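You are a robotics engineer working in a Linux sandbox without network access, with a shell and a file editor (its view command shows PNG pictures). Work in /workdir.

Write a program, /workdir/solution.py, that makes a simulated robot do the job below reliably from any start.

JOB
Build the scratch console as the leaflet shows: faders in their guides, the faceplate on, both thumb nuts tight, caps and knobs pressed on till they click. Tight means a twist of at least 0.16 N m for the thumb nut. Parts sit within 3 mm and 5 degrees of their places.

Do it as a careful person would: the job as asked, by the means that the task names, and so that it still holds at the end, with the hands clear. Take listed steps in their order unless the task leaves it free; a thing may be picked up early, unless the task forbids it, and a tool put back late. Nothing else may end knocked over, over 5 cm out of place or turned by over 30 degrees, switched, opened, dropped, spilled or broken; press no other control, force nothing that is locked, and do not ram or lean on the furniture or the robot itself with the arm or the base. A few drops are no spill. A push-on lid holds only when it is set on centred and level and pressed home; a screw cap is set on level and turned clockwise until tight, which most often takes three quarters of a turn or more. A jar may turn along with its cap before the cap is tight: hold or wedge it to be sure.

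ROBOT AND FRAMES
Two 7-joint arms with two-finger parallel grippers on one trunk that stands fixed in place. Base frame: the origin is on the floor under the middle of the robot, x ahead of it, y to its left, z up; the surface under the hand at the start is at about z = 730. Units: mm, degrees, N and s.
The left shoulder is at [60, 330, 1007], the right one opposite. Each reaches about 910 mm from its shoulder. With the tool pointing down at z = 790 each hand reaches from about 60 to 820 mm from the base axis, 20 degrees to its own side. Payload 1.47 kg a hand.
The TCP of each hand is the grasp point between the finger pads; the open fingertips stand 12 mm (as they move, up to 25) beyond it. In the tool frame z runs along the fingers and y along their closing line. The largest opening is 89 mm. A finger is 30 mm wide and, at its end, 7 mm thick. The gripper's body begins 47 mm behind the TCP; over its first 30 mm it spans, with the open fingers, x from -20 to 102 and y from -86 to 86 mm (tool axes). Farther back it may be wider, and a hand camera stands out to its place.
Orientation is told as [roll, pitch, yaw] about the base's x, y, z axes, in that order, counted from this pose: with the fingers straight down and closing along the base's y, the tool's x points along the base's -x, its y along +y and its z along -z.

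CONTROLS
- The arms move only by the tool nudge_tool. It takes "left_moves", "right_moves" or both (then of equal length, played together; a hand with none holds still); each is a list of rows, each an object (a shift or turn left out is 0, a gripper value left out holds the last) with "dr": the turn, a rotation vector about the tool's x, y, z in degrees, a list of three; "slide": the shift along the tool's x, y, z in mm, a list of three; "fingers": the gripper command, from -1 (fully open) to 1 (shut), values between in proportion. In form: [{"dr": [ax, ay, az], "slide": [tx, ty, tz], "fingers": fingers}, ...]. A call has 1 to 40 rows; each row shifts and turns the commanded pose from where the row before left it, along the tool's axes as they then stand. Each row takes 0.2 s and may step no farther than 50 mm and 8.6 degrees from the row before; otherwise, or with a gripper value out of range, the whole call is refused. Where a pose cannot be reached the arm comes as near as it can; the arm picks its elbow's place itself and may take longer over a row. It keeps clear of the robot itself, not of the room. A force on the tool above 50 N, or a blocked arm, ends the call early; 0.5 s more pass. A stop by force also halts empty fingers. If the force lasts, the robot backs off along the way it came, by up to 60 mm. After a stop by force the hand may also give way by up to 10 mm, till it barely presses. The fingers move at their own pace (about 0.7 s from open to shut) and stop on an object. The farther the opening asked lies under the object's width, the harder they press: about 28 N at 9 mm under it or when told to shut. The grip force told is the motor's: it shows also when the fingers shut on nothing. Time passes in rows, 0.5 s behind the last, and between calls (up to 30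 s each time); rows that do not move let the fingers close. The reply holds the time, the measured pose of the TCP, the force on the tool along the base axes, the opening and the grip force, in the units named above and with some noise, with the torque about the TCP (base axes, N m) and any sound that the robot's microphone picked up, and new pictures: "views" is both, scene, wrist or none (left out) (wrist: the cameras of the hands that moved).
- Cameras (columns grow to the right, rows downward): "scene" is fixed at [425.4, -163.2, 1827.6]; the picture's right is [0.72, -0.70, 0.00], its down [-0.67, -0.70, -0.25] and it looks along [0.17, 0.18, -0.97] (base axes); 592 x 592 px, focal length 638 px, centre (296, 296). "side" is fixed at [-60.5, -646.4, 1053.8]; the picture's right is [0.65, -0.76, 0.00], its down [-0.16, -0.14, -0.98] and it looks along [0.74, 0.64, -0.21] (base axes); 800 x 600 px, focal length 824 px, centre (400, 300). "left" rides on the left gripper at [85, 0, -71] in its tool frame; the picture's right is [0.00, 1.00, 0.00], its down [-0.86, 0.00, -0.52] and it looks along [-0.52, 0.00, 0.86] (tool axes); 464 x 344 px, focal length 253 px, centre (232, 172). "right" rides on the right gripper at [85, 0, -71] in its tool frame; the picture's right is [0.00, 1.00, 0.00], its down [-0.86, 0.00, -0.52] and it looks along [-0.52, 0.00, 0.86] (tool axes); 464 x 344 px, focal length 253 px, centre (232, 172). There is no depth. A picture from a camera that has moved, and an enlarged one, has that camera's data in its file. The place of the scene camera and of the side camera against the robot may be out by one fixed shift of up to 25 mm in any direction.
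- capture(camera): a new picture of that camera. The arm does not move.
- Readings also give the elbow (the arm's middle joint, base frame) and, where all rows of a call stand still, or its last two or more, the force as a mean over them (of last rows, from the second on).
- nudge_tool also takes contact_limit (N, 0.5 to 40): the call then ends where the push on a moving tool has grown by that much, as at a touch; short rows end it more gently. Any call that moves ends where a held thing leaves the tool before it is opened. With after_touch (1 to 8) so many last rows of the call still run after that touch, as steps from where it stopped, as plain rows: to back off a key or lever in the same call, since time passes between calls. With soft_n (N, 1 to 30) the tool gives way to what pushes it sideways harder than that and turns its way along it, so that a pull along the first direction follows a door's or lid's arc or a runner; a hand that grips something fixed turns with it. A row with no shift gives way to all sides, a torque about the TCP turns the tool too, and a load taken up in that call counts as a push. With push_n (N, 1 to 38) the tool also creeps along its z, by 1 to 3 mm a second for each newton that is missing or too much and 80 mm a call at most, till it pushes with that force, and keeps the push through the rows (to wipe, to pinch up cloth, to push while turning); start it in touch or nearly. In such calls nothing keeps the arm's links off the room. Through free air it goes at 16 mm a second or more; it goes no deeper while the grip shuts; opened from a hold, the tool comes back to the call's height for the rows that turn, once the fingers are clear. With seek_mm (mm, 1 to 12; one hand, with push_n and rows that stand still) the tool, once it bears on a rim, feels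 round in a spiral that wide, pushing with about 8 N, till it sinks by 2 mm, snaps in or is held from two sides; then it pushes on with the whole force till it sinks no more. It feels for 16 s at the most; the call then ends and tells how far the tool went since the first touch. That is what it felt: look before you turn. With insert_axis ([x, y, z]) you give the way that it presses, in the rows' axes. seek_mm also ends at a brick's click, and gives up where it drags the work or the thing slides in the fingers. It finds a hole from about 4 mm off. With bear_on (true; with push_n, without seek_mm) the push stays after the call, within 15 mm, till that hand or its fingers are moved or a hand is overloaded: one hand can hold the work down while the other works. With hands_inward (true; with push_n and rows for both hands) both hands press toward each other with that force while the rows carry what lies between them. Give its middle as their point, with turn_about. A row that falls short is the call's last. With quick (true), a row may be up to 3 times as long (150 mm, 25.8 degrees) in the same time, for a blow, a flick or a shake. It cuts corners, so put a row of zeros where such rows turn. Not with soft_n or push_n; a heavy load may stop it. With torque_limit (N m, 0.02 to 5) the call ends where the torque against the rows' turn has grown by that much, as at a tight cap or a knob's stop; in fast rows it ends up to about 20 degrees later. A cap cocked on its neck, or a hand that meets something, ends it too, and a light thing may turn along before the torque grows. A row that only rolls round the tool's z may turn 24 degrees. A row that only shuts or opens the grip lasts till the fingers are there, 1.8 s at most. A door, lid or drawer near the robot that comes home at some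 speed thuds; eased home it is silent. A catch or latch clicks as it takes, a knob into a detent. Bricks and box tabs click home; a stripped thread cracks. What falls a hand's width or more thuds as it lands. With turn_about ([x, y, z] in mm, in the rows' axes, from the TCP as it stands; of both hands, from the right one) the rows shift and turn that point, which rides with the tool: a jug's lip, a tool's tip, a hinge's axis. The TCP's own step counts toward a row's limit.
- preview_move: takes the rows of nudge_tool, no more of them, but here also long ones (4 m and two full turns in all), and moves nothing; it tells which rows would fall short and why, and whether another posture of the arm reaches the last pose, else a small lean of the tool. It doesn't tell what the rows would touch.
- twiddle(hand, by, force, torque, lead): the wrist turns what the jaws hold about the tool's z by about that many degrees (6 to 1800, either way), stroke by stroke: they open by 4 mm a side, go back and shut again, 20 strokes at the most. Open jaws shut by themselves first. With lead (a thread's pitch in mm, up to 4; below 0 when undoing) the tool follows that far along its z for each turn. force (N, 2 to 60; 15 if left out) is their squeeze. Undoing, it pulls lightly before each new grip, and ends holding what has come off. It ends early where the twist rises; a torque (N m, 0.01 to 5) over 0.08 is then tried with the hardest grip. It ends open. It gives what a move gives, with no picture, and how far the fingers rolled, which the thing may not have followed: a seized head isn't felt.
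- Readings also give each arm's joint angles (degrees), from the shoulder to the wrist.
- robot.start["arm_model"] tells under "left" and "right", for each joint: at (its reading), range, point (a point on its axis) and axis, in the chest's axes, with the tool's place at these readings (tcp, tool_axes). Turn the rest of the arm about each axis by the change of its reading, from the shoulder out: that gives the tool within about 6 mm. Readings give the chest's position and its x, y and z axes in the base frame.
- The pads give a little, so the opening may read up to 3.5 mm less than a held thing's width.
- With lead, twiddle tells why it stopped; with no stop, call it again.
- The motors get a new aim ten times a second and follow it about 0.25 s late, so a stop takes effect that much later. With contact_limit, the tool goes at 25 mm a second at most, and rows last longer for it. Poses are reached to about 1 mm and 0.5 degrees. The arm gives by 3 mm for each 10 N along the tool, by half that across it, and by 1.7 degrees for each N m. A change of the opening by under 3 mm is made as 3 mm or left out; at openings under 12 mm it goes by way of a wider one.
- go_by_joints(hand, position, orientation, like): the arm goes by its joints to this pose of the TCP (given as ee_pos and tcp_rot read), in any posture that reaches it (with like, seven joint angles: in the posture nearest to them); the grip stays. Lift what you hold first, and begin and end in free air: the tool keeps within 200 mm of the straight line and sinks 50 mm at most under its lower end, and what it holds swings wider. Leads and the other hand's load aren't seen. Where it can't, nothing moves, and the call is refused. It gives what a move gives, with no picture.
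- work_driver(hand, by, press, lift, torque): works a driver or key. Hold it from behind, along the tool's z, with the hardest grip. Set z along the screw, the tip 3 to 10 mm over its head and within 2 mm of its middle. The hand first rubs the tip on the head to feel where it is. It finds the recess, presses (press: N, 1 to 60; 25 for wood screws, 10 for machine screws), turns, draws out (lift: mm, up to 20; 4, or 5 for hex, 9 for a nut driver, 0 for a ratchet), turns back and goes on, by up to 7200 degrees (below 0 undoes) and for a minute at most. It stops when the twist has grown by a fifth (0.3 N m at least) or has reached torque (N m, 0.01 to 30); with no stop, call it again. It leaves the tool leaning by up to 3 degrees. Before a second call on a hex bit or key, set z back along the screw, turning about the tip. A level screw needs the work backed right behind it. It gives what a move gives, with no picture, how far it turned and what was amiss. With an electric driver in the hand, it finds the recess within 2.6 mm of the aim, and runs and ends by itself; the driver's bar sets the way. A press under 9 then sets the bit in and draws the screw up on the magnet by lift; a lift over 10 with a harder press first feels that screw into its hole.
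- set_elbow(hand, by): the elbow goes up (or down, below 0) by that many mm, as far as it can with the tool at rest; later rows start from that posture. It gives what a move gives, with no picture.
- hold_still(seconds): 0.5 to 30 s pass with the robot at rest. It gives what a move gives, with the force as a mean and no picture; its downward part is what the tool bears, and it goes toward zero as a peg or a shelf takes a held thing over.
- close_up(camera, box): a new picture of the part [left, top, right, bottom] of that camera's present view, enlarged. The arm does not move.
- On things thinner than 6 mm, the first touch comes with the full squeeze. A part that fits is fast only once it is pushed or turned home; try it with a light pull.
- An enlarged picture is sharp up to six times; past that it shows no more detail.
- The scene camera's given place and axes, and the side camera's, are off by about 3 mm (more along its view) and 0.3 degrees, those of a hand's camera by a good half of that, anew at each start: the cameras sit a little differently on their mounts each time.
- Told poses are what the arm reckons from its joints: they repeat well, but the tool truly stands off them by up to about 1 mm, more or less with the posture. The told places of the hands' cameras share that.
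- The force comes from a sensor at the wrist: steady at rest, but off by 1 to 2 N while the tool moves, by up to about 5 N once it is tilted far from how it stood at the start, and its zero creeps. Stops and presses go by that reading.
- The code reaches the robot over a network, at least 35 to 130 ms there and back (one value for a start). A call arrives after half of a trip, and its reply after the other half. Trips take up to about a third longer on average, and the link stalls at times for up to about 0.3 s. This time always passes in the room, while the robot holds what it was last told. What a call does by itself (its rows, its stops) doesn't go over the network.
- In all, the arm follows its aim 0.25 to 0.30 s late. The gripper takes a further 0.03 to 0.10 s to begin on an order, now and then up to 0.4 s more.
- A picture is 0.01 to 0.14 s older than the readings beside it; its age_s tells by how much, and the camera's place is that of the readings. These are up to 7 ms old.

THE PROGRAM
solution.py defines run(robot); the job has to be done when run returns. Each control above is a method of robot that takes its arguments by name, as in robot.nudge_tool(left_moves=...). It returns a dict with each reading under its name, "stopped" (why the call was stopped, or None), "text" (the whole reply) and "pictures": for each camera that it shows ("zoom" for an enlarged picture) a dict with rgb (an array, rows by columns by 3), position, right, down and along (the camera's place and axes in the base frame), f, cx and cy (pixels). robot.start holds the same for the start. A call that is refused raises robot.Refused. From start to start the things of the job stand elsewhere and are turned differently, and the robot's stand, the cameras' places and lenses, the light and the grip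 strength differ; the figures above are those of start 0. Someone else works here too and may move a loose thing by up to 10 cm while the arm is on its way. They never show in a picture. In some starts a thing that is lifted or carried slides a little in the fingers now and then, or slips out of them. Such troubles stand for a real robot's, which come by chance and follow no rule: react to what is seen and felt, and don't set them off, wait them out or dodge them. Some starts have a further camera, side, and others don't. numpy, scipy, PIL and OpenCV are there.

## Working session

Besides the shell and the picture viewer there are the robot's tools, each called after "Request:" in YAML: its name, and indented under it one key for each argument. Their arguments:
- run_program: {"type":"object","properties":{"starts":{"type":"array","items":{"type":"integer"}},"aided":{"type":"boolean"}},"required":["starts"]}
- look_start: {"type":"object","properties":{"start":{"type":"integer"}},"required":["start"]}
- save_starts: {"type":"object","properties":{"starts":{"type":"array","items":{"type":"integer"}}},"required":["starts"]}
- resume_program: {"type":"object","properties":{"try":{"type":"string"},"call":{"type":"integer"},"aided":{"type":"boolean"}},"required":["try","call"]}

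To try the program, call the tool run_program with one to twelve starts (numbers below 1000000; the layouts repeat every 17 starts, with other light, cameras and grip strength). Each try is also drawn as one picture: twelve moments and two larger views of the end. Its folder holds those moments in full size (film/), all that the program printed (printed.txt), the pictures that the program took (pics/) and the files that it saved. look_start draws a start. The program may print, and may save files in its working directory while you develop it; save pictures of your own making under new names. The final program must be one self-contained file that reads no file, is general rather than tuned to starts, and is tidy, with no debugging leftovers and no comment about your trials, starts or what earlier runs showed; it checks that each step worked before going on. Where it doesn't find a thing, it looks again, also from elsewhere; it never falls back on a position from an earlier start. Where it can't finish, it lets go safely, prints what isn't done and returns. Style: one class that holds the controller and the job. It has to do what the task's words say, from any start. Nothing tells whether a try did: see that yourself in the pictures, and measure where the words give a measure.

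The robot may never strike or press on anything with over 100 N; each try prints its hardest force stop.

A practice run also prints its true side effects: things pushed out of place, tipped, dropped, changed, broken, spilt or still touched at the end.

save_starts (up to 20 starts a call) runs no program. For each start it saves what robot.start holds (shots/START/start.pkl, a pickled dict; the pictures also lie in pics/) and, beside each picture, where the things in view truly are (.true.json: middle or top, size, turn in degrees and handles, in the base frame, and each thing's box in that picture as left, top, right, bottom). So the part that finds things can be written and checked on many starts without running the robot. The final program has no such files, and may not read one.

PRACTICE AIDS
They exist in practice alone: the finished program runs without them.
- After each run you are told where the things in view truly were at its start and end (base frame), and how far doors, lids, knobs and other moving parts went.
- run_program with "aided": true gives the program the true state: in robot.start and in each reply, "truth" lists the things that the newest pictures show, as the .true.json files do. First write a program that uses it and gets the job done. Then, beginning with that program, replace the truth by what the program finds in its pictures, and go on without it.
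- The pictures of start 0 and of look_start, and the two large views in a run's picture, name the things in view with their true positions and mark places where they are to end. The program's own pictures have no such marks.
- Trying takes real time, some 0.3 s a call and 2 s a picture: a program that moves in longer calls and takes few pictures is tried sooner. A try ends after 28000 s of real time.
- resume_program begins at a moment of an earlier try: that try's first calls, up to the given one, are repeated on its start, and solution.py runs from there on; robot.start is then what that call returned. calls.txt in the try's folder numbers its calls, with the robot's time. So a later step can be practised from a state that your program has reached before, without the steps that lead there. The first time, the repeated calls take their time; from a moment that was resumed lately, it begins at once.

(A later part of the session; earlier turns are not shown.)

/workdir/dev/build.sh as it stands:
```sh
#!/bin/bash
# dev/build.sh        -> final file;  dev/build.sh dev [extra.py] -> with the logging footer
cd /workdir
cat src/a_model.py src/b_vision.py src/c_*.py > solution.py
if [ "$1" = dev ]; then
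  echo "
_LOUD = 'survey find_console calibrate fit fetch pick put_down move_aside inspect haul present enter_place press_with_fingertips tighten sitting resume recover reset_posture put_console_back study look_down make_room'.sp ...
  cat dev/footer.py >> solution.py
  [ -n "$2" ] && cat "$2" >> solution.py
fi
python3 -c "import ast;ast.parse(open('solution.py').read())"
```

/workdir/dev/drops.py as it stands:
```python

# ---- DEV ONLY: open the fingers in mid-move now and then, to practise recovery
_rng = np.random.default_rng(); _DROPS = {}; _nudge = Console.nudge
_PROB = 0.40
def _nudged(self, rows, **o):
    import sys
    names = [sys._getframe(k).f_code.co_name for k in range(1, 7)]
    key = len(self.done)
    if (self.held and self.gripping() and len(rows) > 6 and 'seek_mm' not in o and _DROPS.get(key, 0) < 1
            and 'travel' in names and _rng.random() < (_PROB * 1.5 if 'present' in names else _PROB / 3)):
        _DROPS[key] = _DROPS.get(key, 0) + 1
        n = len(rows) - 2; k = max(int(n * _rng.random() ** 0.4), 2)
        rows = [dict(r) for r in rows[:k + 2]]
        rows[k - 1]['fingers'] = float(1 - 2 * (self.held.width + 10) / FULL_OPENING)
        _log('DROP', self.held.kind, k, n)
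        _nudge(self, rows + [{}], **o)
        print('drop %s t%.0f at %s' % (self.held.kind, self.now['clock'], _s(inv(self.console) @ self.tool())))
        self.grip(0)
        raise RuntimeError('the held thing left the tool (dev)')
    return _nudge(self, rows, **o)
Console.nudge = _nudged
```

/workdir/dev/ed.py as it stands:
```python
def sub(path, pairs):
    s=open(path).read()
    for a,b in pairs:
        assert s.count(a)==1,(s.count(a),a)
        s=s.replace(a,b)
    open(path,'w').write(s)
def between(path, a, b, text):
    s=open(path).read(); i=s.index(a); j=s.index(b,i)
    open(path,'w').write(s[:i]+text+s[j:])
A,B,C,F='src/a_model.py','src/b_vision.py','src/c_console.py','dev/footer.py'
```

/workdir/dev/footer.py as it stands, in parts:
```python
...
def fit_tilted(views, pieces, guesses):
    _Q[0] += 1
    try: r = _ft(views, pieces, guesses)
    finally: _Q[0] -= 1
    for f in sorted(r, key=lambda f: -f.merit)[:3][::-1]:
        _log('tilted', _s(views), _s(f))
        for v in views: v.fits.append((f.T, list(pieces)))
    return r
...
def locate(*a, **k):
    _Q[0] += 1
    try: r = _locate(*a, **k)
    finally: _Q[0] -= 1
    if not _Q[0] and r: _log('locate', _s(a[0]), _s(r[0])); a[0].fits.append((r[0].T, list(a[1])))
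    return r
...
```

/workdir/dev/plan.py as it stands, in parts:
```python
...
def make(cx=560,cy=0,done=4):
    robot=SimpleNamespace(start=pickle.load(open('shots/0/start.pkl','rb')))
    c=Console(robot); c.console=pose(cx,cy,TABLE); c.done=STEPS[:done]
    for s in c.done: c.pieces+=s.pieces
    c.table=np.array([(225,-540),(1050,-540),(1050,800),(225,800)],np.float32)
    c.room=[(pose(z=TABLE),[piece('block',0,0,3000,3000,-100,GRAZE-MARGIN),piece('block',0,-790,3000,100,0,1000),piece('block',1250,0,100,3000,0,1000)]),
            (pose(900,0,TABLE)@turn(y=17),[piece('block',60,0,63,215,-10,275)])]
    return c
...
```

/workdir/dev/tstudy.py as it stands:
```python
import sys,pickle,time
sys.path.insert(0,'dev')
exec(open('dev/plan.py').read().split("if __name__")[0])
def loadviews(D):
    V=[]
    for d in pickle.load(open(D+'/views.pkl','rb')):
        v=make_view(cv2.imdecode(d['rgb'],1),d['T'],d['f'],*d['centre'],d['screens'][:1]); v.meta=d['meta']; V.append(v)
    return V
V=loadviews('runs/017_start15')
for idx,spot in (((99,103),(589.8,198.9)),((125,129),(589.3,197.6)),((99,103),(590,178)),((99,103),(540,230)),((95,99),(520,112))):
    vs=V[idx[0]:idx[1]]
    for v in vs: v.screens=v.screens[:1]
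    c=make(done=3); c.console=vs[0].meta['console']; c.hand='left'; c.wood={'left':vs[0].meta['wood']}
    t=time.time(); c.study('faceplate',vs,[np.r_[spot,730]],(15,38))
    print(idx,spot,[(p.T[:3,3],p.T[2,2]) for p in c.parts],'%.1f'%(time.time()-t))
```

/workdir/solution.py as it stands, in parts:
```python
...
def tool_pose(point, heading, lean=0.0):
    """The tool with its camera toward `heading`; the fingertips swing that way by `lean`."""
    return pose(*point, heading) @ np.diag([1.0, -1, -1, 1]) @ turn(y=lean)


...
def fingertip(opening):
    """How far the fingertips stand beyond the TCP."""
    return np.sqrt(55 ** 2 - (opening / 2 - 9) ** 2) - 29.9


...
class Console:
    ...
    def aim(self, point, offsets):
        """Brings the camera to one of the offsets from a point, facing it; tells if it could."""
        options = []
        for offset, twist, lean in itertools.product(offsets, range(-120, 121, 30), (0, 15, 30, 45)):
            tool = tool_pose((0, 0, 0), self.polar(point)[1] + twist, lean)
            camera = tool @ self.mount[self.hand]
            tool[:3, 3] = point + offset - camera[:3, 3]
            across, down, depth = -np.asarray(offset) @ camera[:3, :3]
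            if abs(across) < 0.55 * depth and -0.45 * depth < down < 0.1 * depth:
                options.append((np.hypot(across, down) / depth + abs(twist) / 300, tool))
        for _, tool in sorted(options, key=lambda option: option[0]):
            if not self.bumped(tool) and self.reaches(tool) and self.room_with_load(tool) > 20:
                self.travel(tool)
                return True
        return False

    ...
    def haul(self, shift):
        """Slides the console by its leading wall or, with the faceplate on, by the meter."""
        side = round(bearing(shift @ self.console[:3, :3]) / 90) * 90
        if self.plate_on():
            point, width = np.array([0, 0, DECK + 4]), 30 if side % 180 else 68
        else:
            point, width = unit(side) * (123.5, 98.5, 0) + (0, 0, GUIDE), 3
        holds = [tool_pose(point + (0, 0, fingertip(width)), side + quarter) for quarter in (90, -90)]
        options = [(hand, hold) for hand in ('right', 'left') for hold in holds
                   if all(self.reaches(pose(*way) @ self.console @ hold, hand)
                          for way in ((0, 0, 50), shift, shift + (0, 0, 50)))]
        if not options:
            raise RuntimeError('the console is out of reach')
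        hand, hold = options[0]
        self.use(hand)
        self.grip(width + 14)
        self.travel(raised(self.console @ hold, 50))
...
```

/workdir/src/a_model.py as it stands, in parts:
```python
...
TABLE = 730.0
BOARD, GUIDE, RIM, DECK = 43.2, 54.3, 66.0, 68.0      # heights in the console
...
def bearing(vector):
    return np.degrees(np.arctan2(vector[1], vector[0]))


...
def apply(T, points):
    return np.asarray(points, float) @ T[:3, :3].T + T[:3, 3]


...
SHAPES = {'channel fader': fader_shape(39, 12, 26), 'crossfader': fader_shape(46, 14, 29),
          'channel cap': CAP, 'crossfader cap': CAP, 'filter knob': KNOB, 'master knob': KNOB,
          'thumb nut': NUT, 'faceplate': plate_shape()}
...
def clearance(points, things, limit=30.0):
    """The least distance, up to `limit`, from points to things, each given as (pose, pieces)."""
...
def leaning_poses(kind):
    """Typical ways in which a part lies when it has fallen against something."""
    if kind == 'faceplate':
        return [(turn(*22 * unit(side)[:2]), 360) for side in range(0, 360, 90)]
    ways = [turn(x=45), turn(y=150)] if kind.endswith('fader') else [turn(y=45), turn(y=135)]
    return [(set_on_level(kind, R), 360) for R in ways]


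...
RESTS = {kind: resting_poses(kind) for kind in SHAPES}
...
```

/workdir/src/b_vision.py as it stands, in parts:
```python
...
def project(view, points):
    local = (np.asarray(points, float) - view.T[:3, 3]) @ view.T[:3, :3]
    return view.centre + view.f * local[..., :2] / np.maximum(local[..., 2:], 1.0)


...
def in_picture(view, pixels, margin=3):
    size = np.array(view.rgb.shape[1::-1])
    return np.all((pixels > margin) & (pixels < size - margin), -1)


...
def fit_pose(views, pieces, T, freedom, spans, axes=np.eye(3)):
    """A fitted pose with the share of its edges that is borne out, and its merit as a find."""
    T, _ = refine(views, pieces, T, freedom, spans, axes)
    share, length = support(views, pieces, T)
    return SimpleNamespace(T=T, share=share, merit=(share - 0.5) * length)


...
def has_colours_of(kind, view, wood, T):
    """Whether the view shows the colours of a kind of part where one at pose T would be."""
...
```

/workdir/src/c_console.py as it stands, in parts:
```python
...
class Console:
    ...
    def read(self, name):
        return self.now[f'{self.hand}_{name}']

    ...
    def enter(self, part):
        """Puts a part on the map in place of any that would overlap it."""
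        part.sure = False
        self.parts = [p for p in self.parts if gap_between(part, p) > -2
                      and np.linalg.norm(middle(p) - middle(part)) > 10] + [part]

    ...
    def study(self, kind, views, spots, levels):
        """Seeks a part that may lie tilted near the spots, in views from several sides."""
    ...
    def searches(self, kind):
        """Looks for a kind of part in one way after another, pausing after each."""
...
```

View /workdir/tmp/m.png

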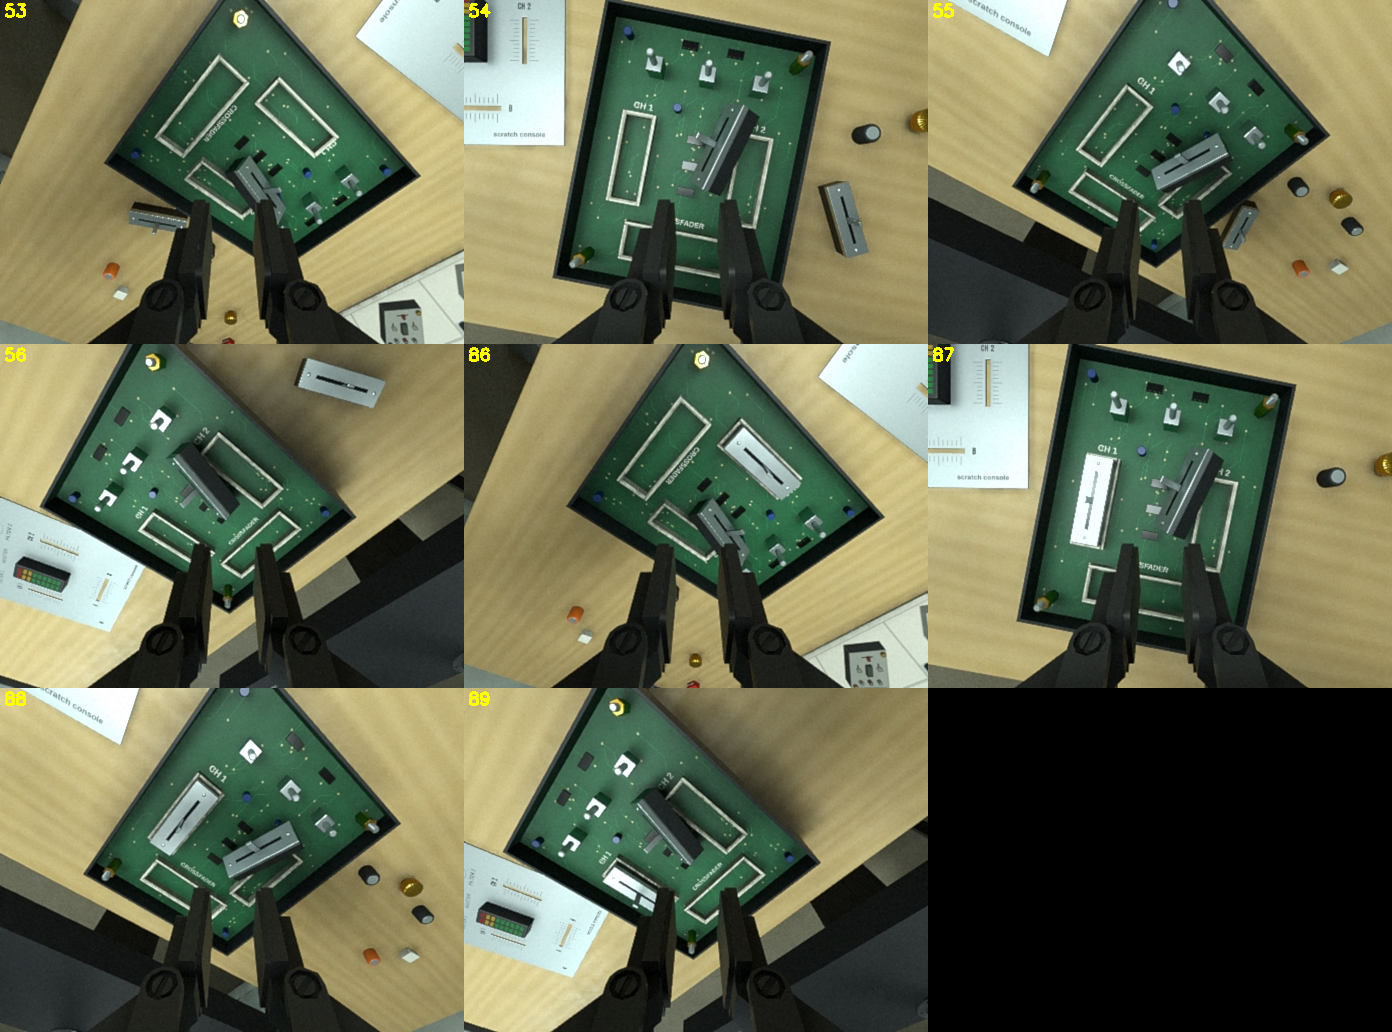

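```bash
cd /workdir; cat > dev/tstudy3.py <<'EOF'
exec(open('dev/tstudy.py').read().split("V=loadviews")[0])
V=loadviews('runs/018_start38')
tiles=list(itertools.product((-85,0,85),(-65,0,65),[0]))
kind='channel fader'; i=53; hand='right'
vs=V[i:i+4]
c=make(done=0); c.console=vs[0].meta['console']; c.hand=hand; c.wood={hand:vs[0].meta['wood']}
pieces, rests = SHAPES[kind], RESTS[kind] + leaning_poses(kind)
for v in vs: v.screens=v.screens[:1]+[(c.console,c.pieces)]
def desc(T): 
    m=apply(T,pieces[0].centre); return '%s yaw %.0f tilt %.0f'%(m, bearing(T[:3,0]), np.degrees(np.arccos(T[2,2])))
for vi,view in enumerate(vs):
  for level in (BOARD,GUIDE):
    fits=locate(view,pieces,rests,np.array([524,12,TABLE+level]),55)
    for f in fits[:4]:
        g=fit_pose(vs,pieces,f.T,(10,10,10,15,15,15),np.geomspace(2+42/6,0.7,10))
        print(vi,level,desc(f.T),'%.2f %.0f'%(f.share,f.merit),has_colours_of(kind,view,c.wood[hand],f.T),'->',desc(g.T),'%.2f %.0f'%(g.share,g.merit))
EOF
python3 dev/tstudy3.py
```

```text
0 43.2 [527.   21.  789.4] yaw 163 tilt 45 0.57 19 True -> [526.3  21.1 790.4] yaw 164 tilt 55 0.73 347
0 43.2 [499.6  -1.4 784.8] yaw -5 tilt 90 0.55 5 False -> [502.7  -6.  781.8] yaw -1 tilt 86 0.57 35
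0 43.2 [500.5   7.9 802.3] yaw -159 tilt 150 0.52 4 False -> [500.6   6.5 800.2] yaw -157 tilt 147 0.29 -146
0 43.2 [498.5  -2.9 789.2] yaw 0 tilt 45 0.50 -0 False -> [500.8  -6.2 782.7] yaw -1 tilt 46 0.36 -117
0 54.3 [498.3   3.3 795.9] yaw -1 tilt 90 0.66 32 False -> [499.    6.1 804.1] yaw 1 tilt 71 0.37 -150
0 54.3 [522.8  25.4 800.3] yaw 162 tilt 45 0.60 27 True -> [526.3  21.1 790.5] yaw 164 tilt 55 0.73 349
0 54.3 [500.6  14.7 813.2] yaw -22 tilt 150 0.55 9 False -> [500.2  14.8 813.4] yaw -22 tilt 149 0.33 -150
0 54.3 [496.7   3.9 813.3] yaw 178 tilt 150 0.45 -9 False -> [496.5   2.7 813.1] yaw -178 tilt 154 0.32 -141
1 43.2 [500.1 -29.3 785.2] yaw 179 tilt 90 0.64 31 False -> [502.  -31.  779.3] yaw 179 tilt 85 0.51 4
1 43.2 [500.5 -29.5 784.9] yaw -1 tilt 90 0.61 16 False -> [504.1 -36.4 782.2] yaw -3 tilt 87 0.33 -92
1 43.2 [505.4   0.9 802.3] yaw -10 tilt 150 0.59 14 False -> [505.9   2.5 804.5] yaw -11 tilt 145 0.28 -172
1 43.2 [502.3 -22.2 802.3] yaw -169 tilt 150 0.53 5 False -> [506.6 -20.9 806.9] yaw -171 tilt 154 0.34 -120
1 54.3 [523.7  12.9 796.1] yaw 164 tilt 90 0.68 62 True -> [524.1  14.6 790.9] yaw 162 tilt 97 0.39 -118
1 54.3 [525.5  19.4 795.3] yaw 164 tilt 0 0.58 29 True -> [525.5  19.1 787.4] yaw 164 tilt 2 0.44 -83
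1 54.3 [498.  -25.3 796. ] yaw -1 tilt 90 0.55 7 False -> [499.7 -21.3 807.2] yaw -1 tilt 89 0.42 -74
1 54.3 [505.9   0.4 813.3] yaw -10 tilt 150 0.48 -3 False -> [508.8   2.6 817.6] yaw -6 tilt 159 0.35 -121
2 43.2 [525.9  22.  789.1] yaw 162 tilt 45 0.65 64 True -> [526.3  21.1 790.5] yaw 164 tilt 55 0.73 348
2 43.2 [526.7  26.2 784.7] yaw 162 tilt 90 0.57 22 True -> [527.   24.8 782.8] yaw 163 tilt 93 0.44 -56
2 43.2 [523.2  14.  802.3] yaw -36 tilt 150 0.57 17 True -> [523.6  13.9 804.1] yaw -34 tilt 149 0.34 -141
2 43.2 [523.   17.4 784.3] yaw 161 tilt 0 0.48 -5 True -> [525.3  19.1 787.1] yaw 164 tilt 1 0.42 -120
2 54.3 [526.9  24.5 795.7] yaw -18 tilt 90 0.59 27 True -> [529.5  27.9 802.5] yaw -16 tilt 84 0.42 -95
2 54.3 [526.8  23.5 795.3] yaw 163 tilt 0 0.56 26 True -> [525.7  20.1 788.4] yaw 162 tilt 5 0.43 -103
2 54.3 [460.7  64.8 813.4] yaw -111 tilt 150 0.52 4 False -> [462.5  66.4 822.5] yaw -114 tilt 156 0.32 -132
2 54.3 [527.7  27.2 800.3] yaw 161 tilt 45 0.50 -1 True -> [526.3  21.1 790.5] yaw 164 tilt 55 0.73 349
3 43.2 [507.4 -12.9 802.2] yaw 168 tilt 150 0.63 27 False -> [507.  -12.5 802.6] yaw 167 tilt 149 0.34 -112
3 43.2 [507.1 -13.2 789.1] yaw -1 tilt 45 0.56 26 False -> [505.6 -10.8 779.7] yaw -1 tilt 64 0.48 -10
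3 43.2 [512.7 -12.6 802.2] yaw 5 tilt 150 0.60 22 False -> [513.1 -13.6 804.6] yaw 6 tilt 149 0.30 -130
3 43.2 [506.2  -8.  789.2] yaw 179 tilt 45 0.52 7 False -> [504.3  -7.  786.7] yaw 179 tilt 32 0.37 -157
3 54.3 [506.9 -10.9 796.2] yaw -3 tilt 90 0.58 27 False -> [506.5 -11.  796.2] yaw -3 tilt 85 0.39 -90
3 54.3 [507.1 -10.6 796. ] yaw 177 tilt 90 0.59 20 False -> [506.   -8.2 794.7] yaw 172 tilt 78 0.29 -254
3 54.3 [511.2 -16.9 813.3] yaw 168 tilt 150 0.56 15 False -> [511.4 -16.4 815.4] yaw 167 tilt 148 0.31 -167
3 54.3 [506.9 -10.6 795.3] yaw 178 tilt 0 0.51 4 False -> [506.5 -10.9 796.3] yaw 178 tilt 5 0.35 -168
```

```bash
cd /workdir; python3 - <<'EOF'
import sys; sys.path.insert(0,'dev')
from ed import *
between(C,"    def study(self, kind, views, spots, levels):","    def searches(self, kind):",'''    def study(self, kind, views, spots, levels):
        """Seeks a part that may lie tilted near the spots, in views from several sides."""
        if len(views) < 2:
            return
        pieces, rests, guesses = SHAPES[kind], RESTS[kind] + leaning_poses(kind), []

        def plausible(T):
            free = clearance(apply(T, [pieces[0].centre]), [(self.console, self.pieces)]) > 3
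            return free and sum(has_colours_of(kind, view, self.wood[self.hand], T)
                                for view in views) > len(views) / 2 - 1

        for view in views:
            view.screens.append((self.console, self.pieces))
        for spot, level, view in itertools.product(spots, levels, views):
            point = np.r_[spot[:2], TABLE + level]
            if in_picture(view, project(view, point), -30):
                guesses += [(fit, view) for fit in locate(view, pieces, rests, point, 55)[:3]]
        guesses.sort(key=lambda guess: -guess[0].merit)
        likely = (fit.T for fit, view in guesses
                  if has_colours_of(kind, view, self.wood[self.hand], fit.T) and plausible(fit.T))
        fits = fit_tilted(views, pieces, list(itertools.islice(likely, 30)))
        for fit in sorted(fits, key=lambda fit: -fit.merit):
            if fit.share > 0.6 and fit.merit > 15 and plausible(fit.T):
                print(kind, round(fit.share,2), round(fit.merit), [has_colours_of(kind, view, self.wood[self.hand], fit.T) for view in views])
                return self.enter(SimpleNamespace(kind=kind, T=fit.T))

''')
EOF
python3 dev/tstudy2.py; python3 dev/tstudy.py
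```

```text
channel fader 0.73 350 [True, True, True, True]
channel fader 53 [(array([526.3,  21.1, 790.5]), np.float64(0.58))] 56.6
channel fader 67 [] 58.3
channel fader 0.73 361 [True, True, True, True]
channel fader 86 [(array([526.4,  21.1, 791. ]), np.float64(0.58))] 49.8
channel fader 100 [] 49.2
channel fader 0.72 343 [True, True, True, True]
channel fader 114 [(array([526.4,  21.2, 791. ]), np.float64(0.58))] 46.8
crossfader 114 [] 51.9
thumb nut 0.71 128 [True, True, True, True]
thumb nut 203 [(array([537.5,  42.7, 828.1]), np.float64(1.0))] 59.0
thumb nut 0.74 152 [True, False, True, True]
thumb nut 217 [(array([537.2,  42.9, 828. ]), np.float64(1.0))] 73.6
channel cap 203 [] 64.1
filter knob 203 [] 53.4
Still running in the background as job /tmp/bash_jobs.1000/70f877688789 (pid 8878).
```

```bash
cat /tmp/bash_jobs.1000/70f877688789/stdout /tmp/bash_jobs.1000/70f877688789/stderr; nproc; free -g
```

```text
channel fader 0.73 350 [True, True, True, True]
channel fader 53 [(array([526.3,  21.1, 790.5]), np.float64(0.58))] 56.6
channel fader 67 [] 58.3
channel fader 0.73 361 [True, True, True, True]
channel fader 86 [(array([526.4,  21.1, 791. ]), np.float64(0.58))] 49.8
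channel fader 100 [] 49.2
channel fader 0.72 343 [True, True, True, True]
channel fader 114 [(array([526.4,  21.2, 791. ]), np.float64(0.58))] 46.8
crossfader 114 [] 51.9
thumb nut 0.71 128 [True, True, True, True]
thumb nut 203 [(array([537.5,  42.7, 828.1]), np.float64(1.0))] 59.0
thumb nut 0.74 152 [True, False, True, True]
thumb nut 217 [(array([537.2,  42.9, 828. ]), np.float64(1.0))] 73.6
channel cap 203 [] 64.1
filter knob 203 [] 53.4
crossfader cap 203 [] 51.3
master knob 203 [] 33.2
161 ('thumb nut', array([ 613. , -220.6,  743. ]), np.float64(0.6), np.float64(0.77))
163 ('thumb nut', array([ 613. , -220.1,  743. ]), np.float64(0.6), np.float64(0.8))
165 ('thumb nut', array([ 612.9, -218.5,  742.9]), np.float64(0.6), np.float64(0.78))
168 ('thumb nut', array([ 616.5, -218.5,  742.9]), np.float64(0.6), np.float64(0.72))
170 ('thumb nut', array([ 613.6, -218.1,  742.9]), np.float64(0.6), np.float64(0.71))
172 ('thumb nut', array([ 613.9, -218.6,  742.9]), np.float64(0.6), np.float64(0.82))
174 ('thumb nut', array([ 612.9, -218.6,  742.9]), np.float64(0.6), np.float64(0.77))
177 ('thumb nut', array([ 616.3, -218.1,  742.9]), np.float64(0.6), np.float64(0.72))
179 ('thumb nut', array([ 614. , -218.7,  742.9]), np.float64(0.6), np.float64(0.78))
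188 ('thumb nut', array([455.3, -99.5, 743. ]), np.float64(0.6), np.float64(0.78))
faceplate 0.94 1638 [True, True, True, True]
(99, 103) (589.8, 198.9) [(array([568.8, 201.7, 771. ]), np.float64(0.9112509128399192))] 22.7
faceplate 0.94 1622 [True, True, True, True]
(125, 129) (589.3, 197.6) [(array([568.8, 201.8, 771.1]), np.float64(0.9110575860631542))] 22.5
faceplate 0.94 1639 [True, True, True, True]
(99, 103) (590, 178) [(array([568.8, 201.7, 771. ]), np.float64(0.9112403619764278))] 20.6
faceplate 0.94 1639 [True, True, True, True]
(99, 103) (540, 230) [(array([568.8, 201.7, 771. ]), np.float64(0.9112401173368094))] 20.1
(95, 99) (520, 112) [] 7.4
2
               total        used        free      shared  buff/cache   available
Mem:               3           0           3           0           0           3
Swap:              0           0           0
```

```bash
cd /workdir; python3 - <<'EOF'
import sys; sys.path.insert(0,'dev')
from ed import *
between(C,"    def study(self, kind, views, spots, levels):","    def searches(self, kind):",'''    def study(self, kind, views, spots, levels):
        """Seeks a part that may lie tilted near the spots, in views from several sides."""
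        if len(views) < 2:
            return
        pieces, rests, guesses = SHAPES[kind], RESTS[kind] + leaning_poses(kind), []

        def plausible(T, witnesses):
            room = clearance(apply(T, [pieces[0].centre]), [(self.console, self.pieces)])
            return room > 3 and len(witnesses) / 2 <= sum(
                has_colours_of(kind, view, self.wood[self.hand], T) for view in witnesses)

        for view in views:
            view.screens.append((self.console, self.pieces))
        for spot, level, view in itertools.product(spots, levels, views):
            point = np.r_[spot[:2], TABLE + level]
            if in_picture(view, project(view, point), -30):
                guesses += [(fit, view) for fit in locate(view, pieces, rests, point, 55)[:3]]
        guesses.sort(key=lambda guess: -guess[0].merit)
        likely = (fit.T for fit, view in guesses
                  if plausible(fit.T, [view]) and plausible(fit.T, views))
        fits = [fit for fit in fit_tilted(views, pieces, list(itertools.islice(likely, 30)))
                if fit.share > 0.6 and fit.merit > 15 and plausible(fit.T, views)]
        if fits:
            self.enter(SimpleNamespace(kind=kind, T=max(fits, key=lambda fit: fit.merit).T))

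''')
sub(C,[('''        options = []
        for offset, twist, lean in itertools.product(offsets, range(-120, 121, 30), (0, 15, 30, 45)):
''','''        options, twists, leans = [], range(-120, 121, 30), (0, 15, 30, 45)
        for offset, twist, lean in itertools.product(offsets, twists, leans):
'''),
('''        holds = [tool_pose(point + (0, 0, fingertip(width)), side + quarter) for quarter in (90, -90)]
''','''        holds = [tool_pose(point + (0, 0, fingertip(width)), side + more) for more in (90, -90)]
''')])
EOF
dev/build.sh; awk 'length>100{print FILENAME": "FNR": "length}' solution.py; dev/build.sh dev dev/drops.py
```

```text
(no output)
```

Request:
run_program:
  starts: [38,45,46,48,49,50]
  aided: true

```text
start 38: the program ran to its end; ended at 1554 s after 775 calls; force stops 0; side effects: none; picture: runs/019_start38/film.png
truly, at the start (base frame, mm): channel fader middle [451.0, -93.0, 751.0], turned -54.0 degrees; channel fader middle [505.0, -212.0, 751.0], turned 95.0 degrees; crossfader middle [744.0, -414.0, 751.0], turned 90.0 degrees; faceplate middle [611.0, 312.0, 740.0], turned -81.0 degrees; channel fader cap middle [523.0, -325.0, 736.0], turned 95.0 degrees; channel fader cap middle [629.0, -352.0, 736.0], turned -132.0 degrees; crossfader cap middle [784.0, -338.0, 736.0], turned -102.0 degrees; thumb nut middle [720.0, -253.0, 739.0], turned 137.0 degrees; thumb nut middle [599.0, -193.0, 739.0], turned 65.0 degrees; filter knob middle [574.0, -134.0, 740.0], turned 164.0 degrees; master knob middle [481.0, -278.0, 740.0], turned -48.0 degrees; filter knob middle [584.0, -254.0, 740.0], turned -21.0 degrees; console chassis middle [680.0, 50.0, 773.0], turned -90.0 degrees
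truly, at the end (base frame, mm): channel fader middle [668.0, -5.0, 794.0], turned -91.0 degrees; channel fader middle [671.0, 104.0, 794.0], turned 89.0 degrees; crossfader middle [594.0, 51.0, 794.0], turned 179.0 degrees; faceplate middle [678.0, 50.0, 806.0], turned -92.0 degrees; channel fader cap middle [668.0, -5.0, 812.0], turned 88.0 degrees; channel fader cap middle [671.0, 104.0, 812.0], turned -91.0 degrees; crossfader cap middle [594.0, 51.0, 812.0], turned -2.0 degrees; thumb nut middle [575.0, 132.0, 807.0], turned 131.0 degrees; thumb nut middle [781.0, -34.0, 807.0], turned 47.0 degrees; filter knob middle [755.0, -1.0, 811.0], turned 131.0 degrees; master knob middle [756.0, 47.0, 811.0], turned -11.0 degrees; filter knob middle [757.0, 95.0, 811.0], turned 8.0 degrees
drop channel fader t228 at <-9.1 -54.6 152.7 x0>
!! t229 travel: the held thing left the tool (dev)
drop crossfader t317 at <135.3 -184.9 152.5 x43>
!! t318 travel: the held thing left the tool (dev)
drop faceplate t412 at <70.5 140.4 145.6 x6>
!! t413 travel: the held thing left the tool (dev)
drop thumb nut t496 at <106.9 -106.6 131.5 x26>
!! t497 travel: the held thing left the tool (dev)
drop thumb nut t709 at <-105.4 79.7 144.9 x51>
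!! t710 travel: the held thing left the tool (dev)
drop channel cap t1048 at <57.6 -65.8 134.5 x11>
!! t1050 travel: the held thing left the tool (dev)
drop channel cap t1179 at <-7.4 -54.8 145.1 x0>
!! t1181 travel: the held thing left the tool (dev)
drop crossfader cap t1247 at <184.3 -405.0 65.5 x-44 t15>
!! t1248 travel: the held thing left the tool (dev)
drop master knob t1401 at <22.6 -253.6 116.2 x16>
!! t1402 travel: the held thing left the tool (dev)
The console is built.
calls 775 views 216 clock 1554 cpu 133 real 2098 MB 209

start 45: the program ran to its end; ended at 1952 s after 957 calls; force stops 0; side effects: none; picture: runs/019_start45/film.png
truly, at the start (base frame, mm): channel fader middle [508.0, -68.0, 751.0], turned 178.0 degrees; channel fader middle [614.0, -209.0, 751.0], turned 109.0 degrees; crossfader middle [730.0, -321.0, 751.0], turned 134.0 degrees; faceplate middle [589.0, 449.0, 740.0], turned -57.0 degrees; channel fader cap middle [718.0, -191.0, 736.0], turned 36.0 degrees; channel fader cap middle [567.0, -114.0, 736.0], turned 71.0 degrees; crossfader cap middle [424.0, 132.0, 736.0], turned 67.0 degrees; thumb nut middle [413.0, 2.0, 739.0], turned 108.0 degrees; thumb nut middle [701.0, -94.0, 739.0], turned -72.0 degrees; filter knob middle [797.0, 26.0, 740.0], turned 166.0 degrees; master knob middle [521.0, -305.0, 740.0], turned -50.0 degrees; filter knob middle [748.0, -51.0, 740.0], turned 118.0 degrees; console chassis middle [630.0, 100.0, 773.0], turned -90.0 degrees
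truly, at the end (base frame, mm): channel fader middle [624.0, 153.0, 794.0], turned 88.0 degrees; channel fader middle [620.0, 44.0, 794.0], turned 88.0 degrees; crossfader middle [546.0, 102.0, 794.0], turned 178.0 degrees; faceplate middle [629.0, 99.0, 806.0], turned -92.0 degrees; channel fader cap middle [620.0, 44.0, 812.0], turned -93.0 degrees; channel fader cap middle [624.0, 153.0, 812.0], turned 88.0 degrees; crossfader cap middle [546.0, 102.0, 812.0], turned 177.0 degrees; thumb nut middle [732.0, 15.0, 807.0], turned 83.0 degrees; thumb nut middle [528.0, 182.0, 807.0], turned 163.0 degrees; filter knob middle [706.0, 48.0, 811.0], turned 174.0 degrees; master knob middle [708.0, 96.0, 811.0], turned 118.0 degrees; filter knob middle [710.0, 143.0, 811.0], turned 116.0 degrees
!! t186 travel: stopped in row 13 (right hand): the held thing left the tool; the commanded pose is now th
drop channel fader t326 at <57.3 -116.1 128.7 x6>
!! t327 travel: the held thing left the tool (dev)
drop crossfader t387 at <221.6 -248.9 152.8 x59>
!! t388 travel: the held thing left the tool (dev)
drop thumb nut t530 at <88.5 -140.9 124.3 x37>
!! t531 travel: the held thing left the tool (dev)
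!! t743 travel: stopped in row 5 (right hand): the held thing left the tool; the commanded pose is now the
drop thumb nut t839 at <-77.8 60.6 144.3 x57>
!! t840 travel: the held thing left the tool (dev)
drop channel cap t1271 at <31.6 -2.1 145.4 x-8>
!! t1273 travel: the held thing left the tool (dev)
drop channel cap t1491 at <104.8 -154.2 113.6 x52>
!! t1492 travel: the held thing left the tool (dev)
!! t1590 travel: stopped in row 10 (right hand): the held thing left the tool; the commanded pose is now th
!! t1717 travel: stopped in row 9 (right hand): the held thing left the tool; the commanded pose is now the
The console is built.
calls 957 views 271 clock 1952 cpu 280 real 2538 MB 242

start 46: the program ran to its end; ended at 1863 s after 856 calls; force stops 0; side effects: none; picture: runs/019_start46/film.png
truly, at the start (base frame, mm): channel fader middle [645.0, -194.0, 751.0], turned 66.0 degrees; channel fader middle [644.0, -450.0, 751.0], turned -14.0 degrees; crossfader middle [671.0, -334.0, 751.0], turned -39.0 degrees; faceplate middle [561.0, 328.0, 740.0], turned -154.0 degrees; channel fader cap middle [535.0, -140.0, 736.0], turned 154.0 degrees; channel fader cap middle [531.0, -268.0, 736.0], turned 51.0 degrees; crossfader cap middle [592.0, -267.0, 736.0], turned 131.0 degrees; thumb nut middle [570.0, -219.0, 739.0], turned -156.0 degrees; thumb nut middle [404.0, -221.0, 739.0], turned -126.0 degrees; filter knob middle [512.0, -218.0, 740.0], turned 90.0 degrees; master knob middle [418.0, -6.0, 740.0], turned 4.0 degrees; filter knob middle [475.0, -429.0, 740.0], turned -8.0 degrees; console chassis middle [580.0, 0.0, 773.0], turned -90.0 degrees
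truly, at the end (base frame, mm): channel fader middle [573.0, -54.0, 794.0], turned 91.0 degrees; channel fader middle [572.0, 55.0, 794.0], turned -89.0 degrees; crossfader middle [498.0, 0.0, 794.0], turned 1.0 degrees; faceplate middle [582.0, 1.0, 806.0], turned -89.0 degrees; channel fader cap middle [573.0, -54.0, 812.0], turned -89.0 degrees; channel fader cap middle [572.0, 55.0, 812.0], turned 91.0 degrees; crossfader cap middle [498.0, 0.0, 812.0], turned -179.0 degrees; thumb nut middle [475.0, 80.0, 807.0], turned -147.0 degrees; thumb nut middle [687.0, -78.0, 807.0], turned -149.0 degrees; filter knob middle [660.0, -46.0, 811.0], turned 61.0 degrees; master knob middle [659.0, 2.0, 811.0], turned -15.0 degrees; filter knob middle [659.0, 50.0, 811.0], turned 27.0 degrees
drop master knob t110 at <-273.4 102.0 56.7 x30>
!! t112 travel: the held thing left the tool (dev)
drop channel fader t186 at <12.3 -74.3 145.1 x-4>
!! t188 travel: the held thing left the tool (dev)
drop crossfader t273 at <90.2 -232.0 152.2 x61>
!! t275 travel: the held thing left the tool (dev)
drop faceplate t375 at <10.2 33.3 143.9 x-7>
!! t377 travel: the held thing left the tool (dev)
!! t537 enter_place: the faceplate did not go in
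drop channel cap t1108 at <12.3 -78.4 146.0 x-24>
!! t1110 travel: the held thing left the tool (dev)
drop channel cap t1237 at <18.2 -79.5 136.7 x14>
!! t1239 travel: the held thing left the tool (dev)
!! t1269 pick: the channel cap is not between the fingers
drop crossfader cap t1386 at <46.1 -369.6 61.4 x-120 t12>
!! t1387 travel: the held thing left the tool (dev)
drop filter knob t1485 at <80.9 13.0 143.0 x29>
!! t1486 travel: the held thing left the tool (dev)
drop master knob t1641 at <77.7 0.8 144.0 x30>
!! t1642 travel: the held thing left the tool (dev)
The console is built.
calls 856 views 245 clock 1863 cpu 259 real 2443 MB 218

start 48: the program ran to its end; ended at 1697 s after 776 calls; force stops 0; side effects: none; picture: runs/019_start48/film.png
truly, at the start (base frame, mm): channel fader middle [634.0, -181.0, 751.0], turned 175.0 degrees; channel fader middle [756.0, -258.0, 751.0], turned -111.0 degrees; crossfader middle [691.0, -388.0, 751.0], turned 5.0 degrees; faceplate middle [705.0, 289.0, 740.0], turned 127.0 degrees; channel fader cap middle [567.0, -234.0, 736.0], turned -91.0 degrees; channel fader cap middle [868.0, -198.0, 736.0], turned 78.0 degrees; crossfader cap middle [676.0, -276.0, 736.0], turned 54.0 degrees; thumb nut middle [766.0, -145.0, 739.0], turned 106.0 degrees; thumb nut middle [614.0, -291.0, 739.0], turned 94.0 degrees; filter knob middle [744.0, -316.0, 740.0], turned -139.0 degrees; master knob middle [854.0, -103.0, 740.0], turned 28.0 degrees; filter knob middle [447.0, -234.0, 740.0], turned -158.0 degrees; console chassis middle [680.0, 0.0, 773.0], turned -90.0 degrees
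truly, at the end (base frame, mm): channel fader middle [671.0, 55.0, 794.0], turned 90.0 degrees; channel fader middle [671.0, -54.0, 794.0], turned -90.0 degrees; crossfader middle [595.0, 1.0, 794.0], turned 180.0 degrees; faceplate middle [679.0, 1.0, 806.0], turned -90.0 degrees; channel fader cap middle [671.0, 55.0, 812.0], turned 90.0 degrees; channel fader cap middle [671.0, -54.0, 812.0], turned 90.0 degrees; crossfader cap middle [595.0, 1.0, 812.0], turned -180.0 degrees; thumb nut middle [574.0, 81.0, 807.0], turned 84.0 degrees; thumb nut middle [784.0, -79.0, 807.0], turned 81.0 degrees; filter knob middle [757.0, -47.0, 811.0], turned -153.0 degrees; master knob middle [757.0, 1.0, 811.0], turned 103.0 degrees; filter knob middle [757.0, 49.0, 811.0], turned -138.0 degrees
drop channel fader t157 at <8.6 -33.2 143.8 x36>
!! t158 travel: the held thing left the tool (dev)
drop crossfader t381 at <-31.8 -45.7 148.8 x61>
!! t382 travel: the held thing left the tool (dev)
drop thumb nut t593 at <88.5 -204.8 99.6 x11>
!! t594 travel: the held thing left the tool (dev)
drop thumb nut t812 at <23.8 -370.2 59.9 x-34 t15>
!! t814 travel: the held thing left the tool (dev)
drop channel cap t1070 at <20.9 -40.3 138.9 x14>
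!! t1072 travel: the held thing left the tool (dev)
drop crossfader cap t1351 at <-30.4 -84.0 144.9 x92>
!! t1353 travel: the held thing left the tool (dev)
drop master knob t1534 at <26.9 -223.1 125.5 x12>
!! t1535 travel: the held thing left the tool (dev)
The console is built.
calls 776 views 212 clock 1697 cpu 179 real 2233 MB 197

start 49: the program ran to its end; ended at 2115 s after 1026 calls; force stops 0; side effects: none; picture: runs/019_start49/film.png
truly, at the start (base frame, mm): channel fader middle [459.0, -155.0, 751.0], turned 57.0 degrees; channel fader middle [612.0, -87.0, 751.0], turned 90.0 degrees; crossfader middle [362.0, -118.0, 751.0], turned 140.0 degrees; faceplate middle [588.0, 352.0, 740.0], turned -147.0 degrees; channel fader cap middle [694.0, -185.0, 736.0], turned -54.0 degrees; channel fader cap middle [412.0, -259.0, 736.0], turned 158.0 degrees; crossfader cap middle [434.0, -96.0, 736.0], turned -95.0 degrees; thumb nut middle [487.0, -304.0, 739.0], turned 1.0 degrees; thumb nut middle [529.0, -257.0, 739.0], turned 117.0 degrees; filter knob middle [356.0, -286.0, 740.0], turned 40.0 degrees; master knob middle [611.0, -399.0, 740.0], turned 112.0 degrees; filter knob middle [517.0, -81.0, 740.0], turned -159.0 degrees; console chassis middle [580.0, 50.0, 773.0], turned -90.0 degrees
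truly, at the end (base frame, mm): channel fader middle [575.0, 105.0, 794.0], turned 91.0 degrees; channel fader middle [577.0, -4.0, 794.0], turned 91.0 degrees; crossfader middle [501.0, 49.0, 794.0], turned -179.0 degrees; faceplate middle [584.0, 51.0, 806.0], turned -89.0 degrees; channel fader cap middle [577.0, -4.0, 812.0], turned -89.0 degrees; channel fader cap middle [575.0, 105.0, 812.0], turned -89.0 degrees; crossfader cap middle [501.0, 49.0, 812.0], turned 2.0 degrees; thumb nut middle [478.0, 129.0, 807.0], turned 98.0 degrees; thumb nut middle [691.0, -27.0, 807.0], turned 102.0 degrees; filter knob middle [663.0, 4.0, 811.0], turned 91.0 degrees; master knob middle [662.0, 52.0, 811.0], turned 154.0 degrees; filter knob middle [661.0, 100.0, 811.0], turned 154.0 degrees
drop channel fader t136 at <-7.4 23.0 150.0 x-4>
!! t138 travel: the held thing left the tool (dev)
!! t244 travel: stopped in row 5 (right hand): the held thing left the tool; the commanded pose is now the
drop channel fader t429 at <24.4 -111.3 128.6 x-4>
!! t430 travel: the held thing left the tool (dev)
drop crossfader t493 at <-102.5 -58.8 145.5 x77>
!! t495 travel: the held thing left the tool (dev)
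drop faceplate t653 at <0.1 -0.9 145.0 x0>
!! t654 travel: the held thing left the tool (dev)
drop thumb nut t860 at <82.3 -176.1 122.0 x25>
!! t861 travel: the held thing left the tool (dev)
drop thumb nut t1076 at <9.1 -93.9 145.1 x34>
!! t1077 travel: the held thing left the tool (dev)
drop channel cap t1409 at <5.3 24.4 142.1 x-4>
!! t1410 travel: the held thing left the tool (dev)
drop channel cap t1597 at <10.2 -80.0 136.0 x6>
!! t1599 travel: the held thing left the tool (dev)
drop crossfader cap t1686 at <37.2 -275.3 61.4 x41>
!! t1687 travel: the held thing left the tool (dev)
!! t1809 travel: stopped in row 10 (right hand): the held thing left the tool; the commanded pose is now th
drop master knob t1888 at <125.9 -165.1 137.7 x21>
!! t1889 travel: the held thing left the tool (dev)
drop filter knob t1976 at <77.3 -47.7 144.5 x-9>
!! t1977 travel: the held thing left the tool (dev)
The console is built.
calls 1026 views 298 clock 2115 cpu 403 real 2783 MB 237

start 50: the program ran to its end; ended at 1492 s after 681 calls; force stops 0; side effects: none; picture: runs/019_start50/film.png
truly, at the start (base frame, mm): channel fader middle [449.0, -94.0, 751.0], turned -100.0 degrees; channel fader middle [588.0, -163.0, 751.0], turned 119.0 degrees; crossfader middle [381.0, -326.0, 751.0], turned -89.0 degrees; faceplate middle [613.0, 391.0, 740.0], turned -99.0 degrees; channel fader cap middle [688.0, -83.0, 736.0], turned 7.0 degrees; channel fader cap middle [716.0, -175.0, 736.0], turned -137.0 degrees; crossfader cap middle [668.0, -315.0, 736.0], turned 174.0 degrees; thumb nut middle [468.0, -316.0, 739.0], turned -145.0 degrees; thumb nut middle [653.0, -232.0, 739.0], turned 100.0 degrees; filter knob middle [348.0, -203.0, 740.0],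 turned 115.0 degrees; master knob middle [627.0, -100.0, 740.0], turned -79.0 degrees; filter knob middle [544.0, -219.0, 740.0], turned 1.0 degrees; console chassis middle [580.0, 50.0, 773.0], turned -90.0 degrees
truly, at the end (base frame, mm): channel fader middle [566.0, 102.0, 794.0], turned -90.0 degrees; channel fader middle [566.0, -8.0, 794.0], turned 90.0 degrees; crossfader middle [491.0, 47.0, 794.0], turned 0.0 degrees; faceplate middle [575.0, 46.0, 806.0], turned -90.0 degrees; channel fader cap middle [566.0, -8.0, 812.0], turned -91.0 degrees; channel fader cap middle [566.0, 102.0, 812.0], turned -90.0 degrees; crossfader cap middle [491.0, 47.0, 812.0], turned 0.0 degrees; thumb nut middle [679.0, -33.0, 807.0], turned -176.0 degrees; thumb nut middle [469.0, 127.0, 807.0], turned 119.0 degrees; filter knob middle [652.0, 95.0, 811.0], turned 129.0 degrees; master knob middle [652.0, 47.0, 811.0], turned -109.0 degrees; filter knob middle [652.0, -1.0, 811.0], turned -29.0 degrees
drop channel fader t170 at <-8.6 55.7 150.7 x-0>
!! t172 travel: the held thing left the tool (dev)
drop thumb nut t498 at <56.5 -229.1 108.4 x19>
!! t500 travel: the held thing left the tool (dev)
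drop thumb nut t711 at <-3.8 -7.7 139.0 x41>
!! t712 travel: the held thing left the tool (dev)
drop channel cap t1086 at <34.7 2.6 144.9 x-9>
!! t1088 travel: the held thing left the tool (dev)
drop channel cap t1171 at <147.3 -224.5 60.9 x74 t30>
!! t1173 travel: the held thing left the tool (dev)
drop crossfader cap t1267 at <54.7 -160.4 146.8 x1>
!! t1269 travel: the held thing left the tool (dev)
The console is built.
calls 681 views 196 clock 1492 cpu 180 real 1964 MB 183
```

View /workdir/runs/019_start49/film.png

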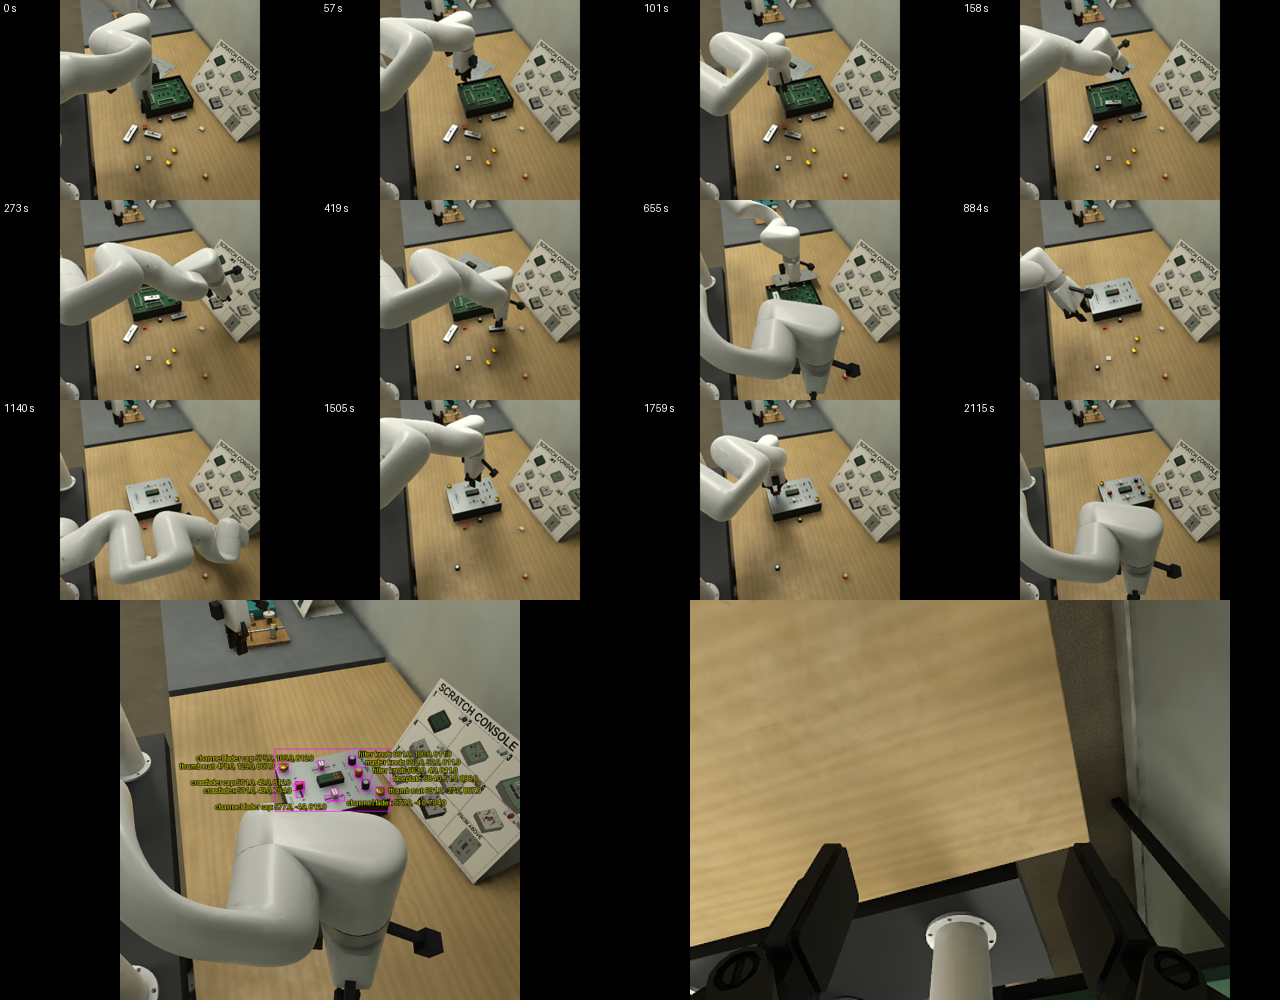

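```bash
cd /workdir; cat runs/019_*/log.txt | grep -o "heard: [a-z ,]*" | sort | uniq -c; grep -h "twist" runs/019_*/log.txt | cut -c1-260 | head -14; ls runs/019_start49 runs/019_start49/film; du -sh runs; df -h . | tail -1
```

```text
     36 heard: snap
     15 heard: thud
    >> call 327 ['fingers rolled: 206.0', 'strokes: 4', 'stopped: the twist at the wrist rose to the torque asked for'] @<614.9 -34.2 829.6 x60> F[ 0.1  0.  -0.1] o36.0 t689
    >> call 396 ['fingers rolled: 183.0', 'strokes: 4', 'stopped: the twist at the wrist rose to the torque asked for'] @<407.6 129.5 832.4 x24> F[0.3 0.3 0.1] o36.4 t976
    >> call 329 ['fingers rolled: 206.0', 'strokes: 4', 'stopped: the twist at the wrist rose to the torque asked for'] @<561.3 14.1 824.9 x68> F[-0.1  0.2  0.7] o35.9 t726
    >> call 489 ['fingers rolled: 183.0', 'strokes: 4', 'stopped: the twist at the wrist rose to the torque asked for'] @<357.5 181.8 824.3 x28 t3> F[-0.4 -0.3  0.5] o35.9 t1199
    >> call 335 ['fingers rolled: 205.0', 'strokes: 4', 'stopped: the twist at the wrist rose to the torque asked for'] @<651.3 -82.8 828.3 x-17> F[-0.1  0.4 -0.8] o35.9 t798
    >> call 356 ['fingers rolled: 182.0', 'strokes: 4', 'stopped: the twist at the wrist rose to the torque asked for'] @<443.1 78.5 828.9 x16> F[-0.3  0.5 -0.8] o35.9 t981
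    >> call 324 ['fingers rolled: 207.0', 'strokes: 4', 'stopped: the twist at the wrist rose to the torque asked for'] @<660.1 -83.1 829.7 x33> F[-0.5 -0.4  1.8] o37.1 t793
    >> call 358 ['fingers rolled: 206.0', 'strokes: 4', 'stopped: the twist at the wrist rose to the torque asked for'] @<452.9 80.5 830.1 x67> F[-0.3 -0.1  1.8] o36.0 t1000
    >> call 458 ['fingers rolled: 205.0', 'strokes: 4', 'stopped: the twist at the wrist rose to the torque asked for'] @<620.2 -31.9 830.2 x-5> F[-1.3  0.1 -0.4] o36.0 t1058
    >> call 538 ['fingers rolled: 182.0', 'strokes: 4', 'stopped: the twist at the wrist rose to the torque asked for'] @<410.1 129.0 831.5 x20 t2> F[-1.1  0.3 -0.3] o36.0 t1340
    >> call 296 ['fingers rolled: 207.0', 'strokes: 4', 'stopped: the twist at the wrist rose to the torque asked for'] @<621.0 -34.2 831.1 x46> F[ 0.4 -0.1  1.2] o37.2 t692
    >> call 365 ['fingers rolled: 207.0', 'strokes: 4', 'stopped: the twist at the wrist rose to the torque asked for'] @<414.4 129.9 831.2 x71> F[ 0.5 -0.8  2. ] o37.2 t984
runs/019_start49:
calls.txt
film
film.png
log.txt
pics
printed.txt
solution.py
views.pkl

runs/019_start49/film:
00_0s.png
01_57s.png
02_101s.png
03_158s.png
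04_273s.png
05_419s.png
06_655s.png
07_884s.png
08_1140s.png
09_1505s.png
10_1759s.png
11_2115s.png
3.7G	runs
/dev/vda        252G  5.2G   76G   7% /
```

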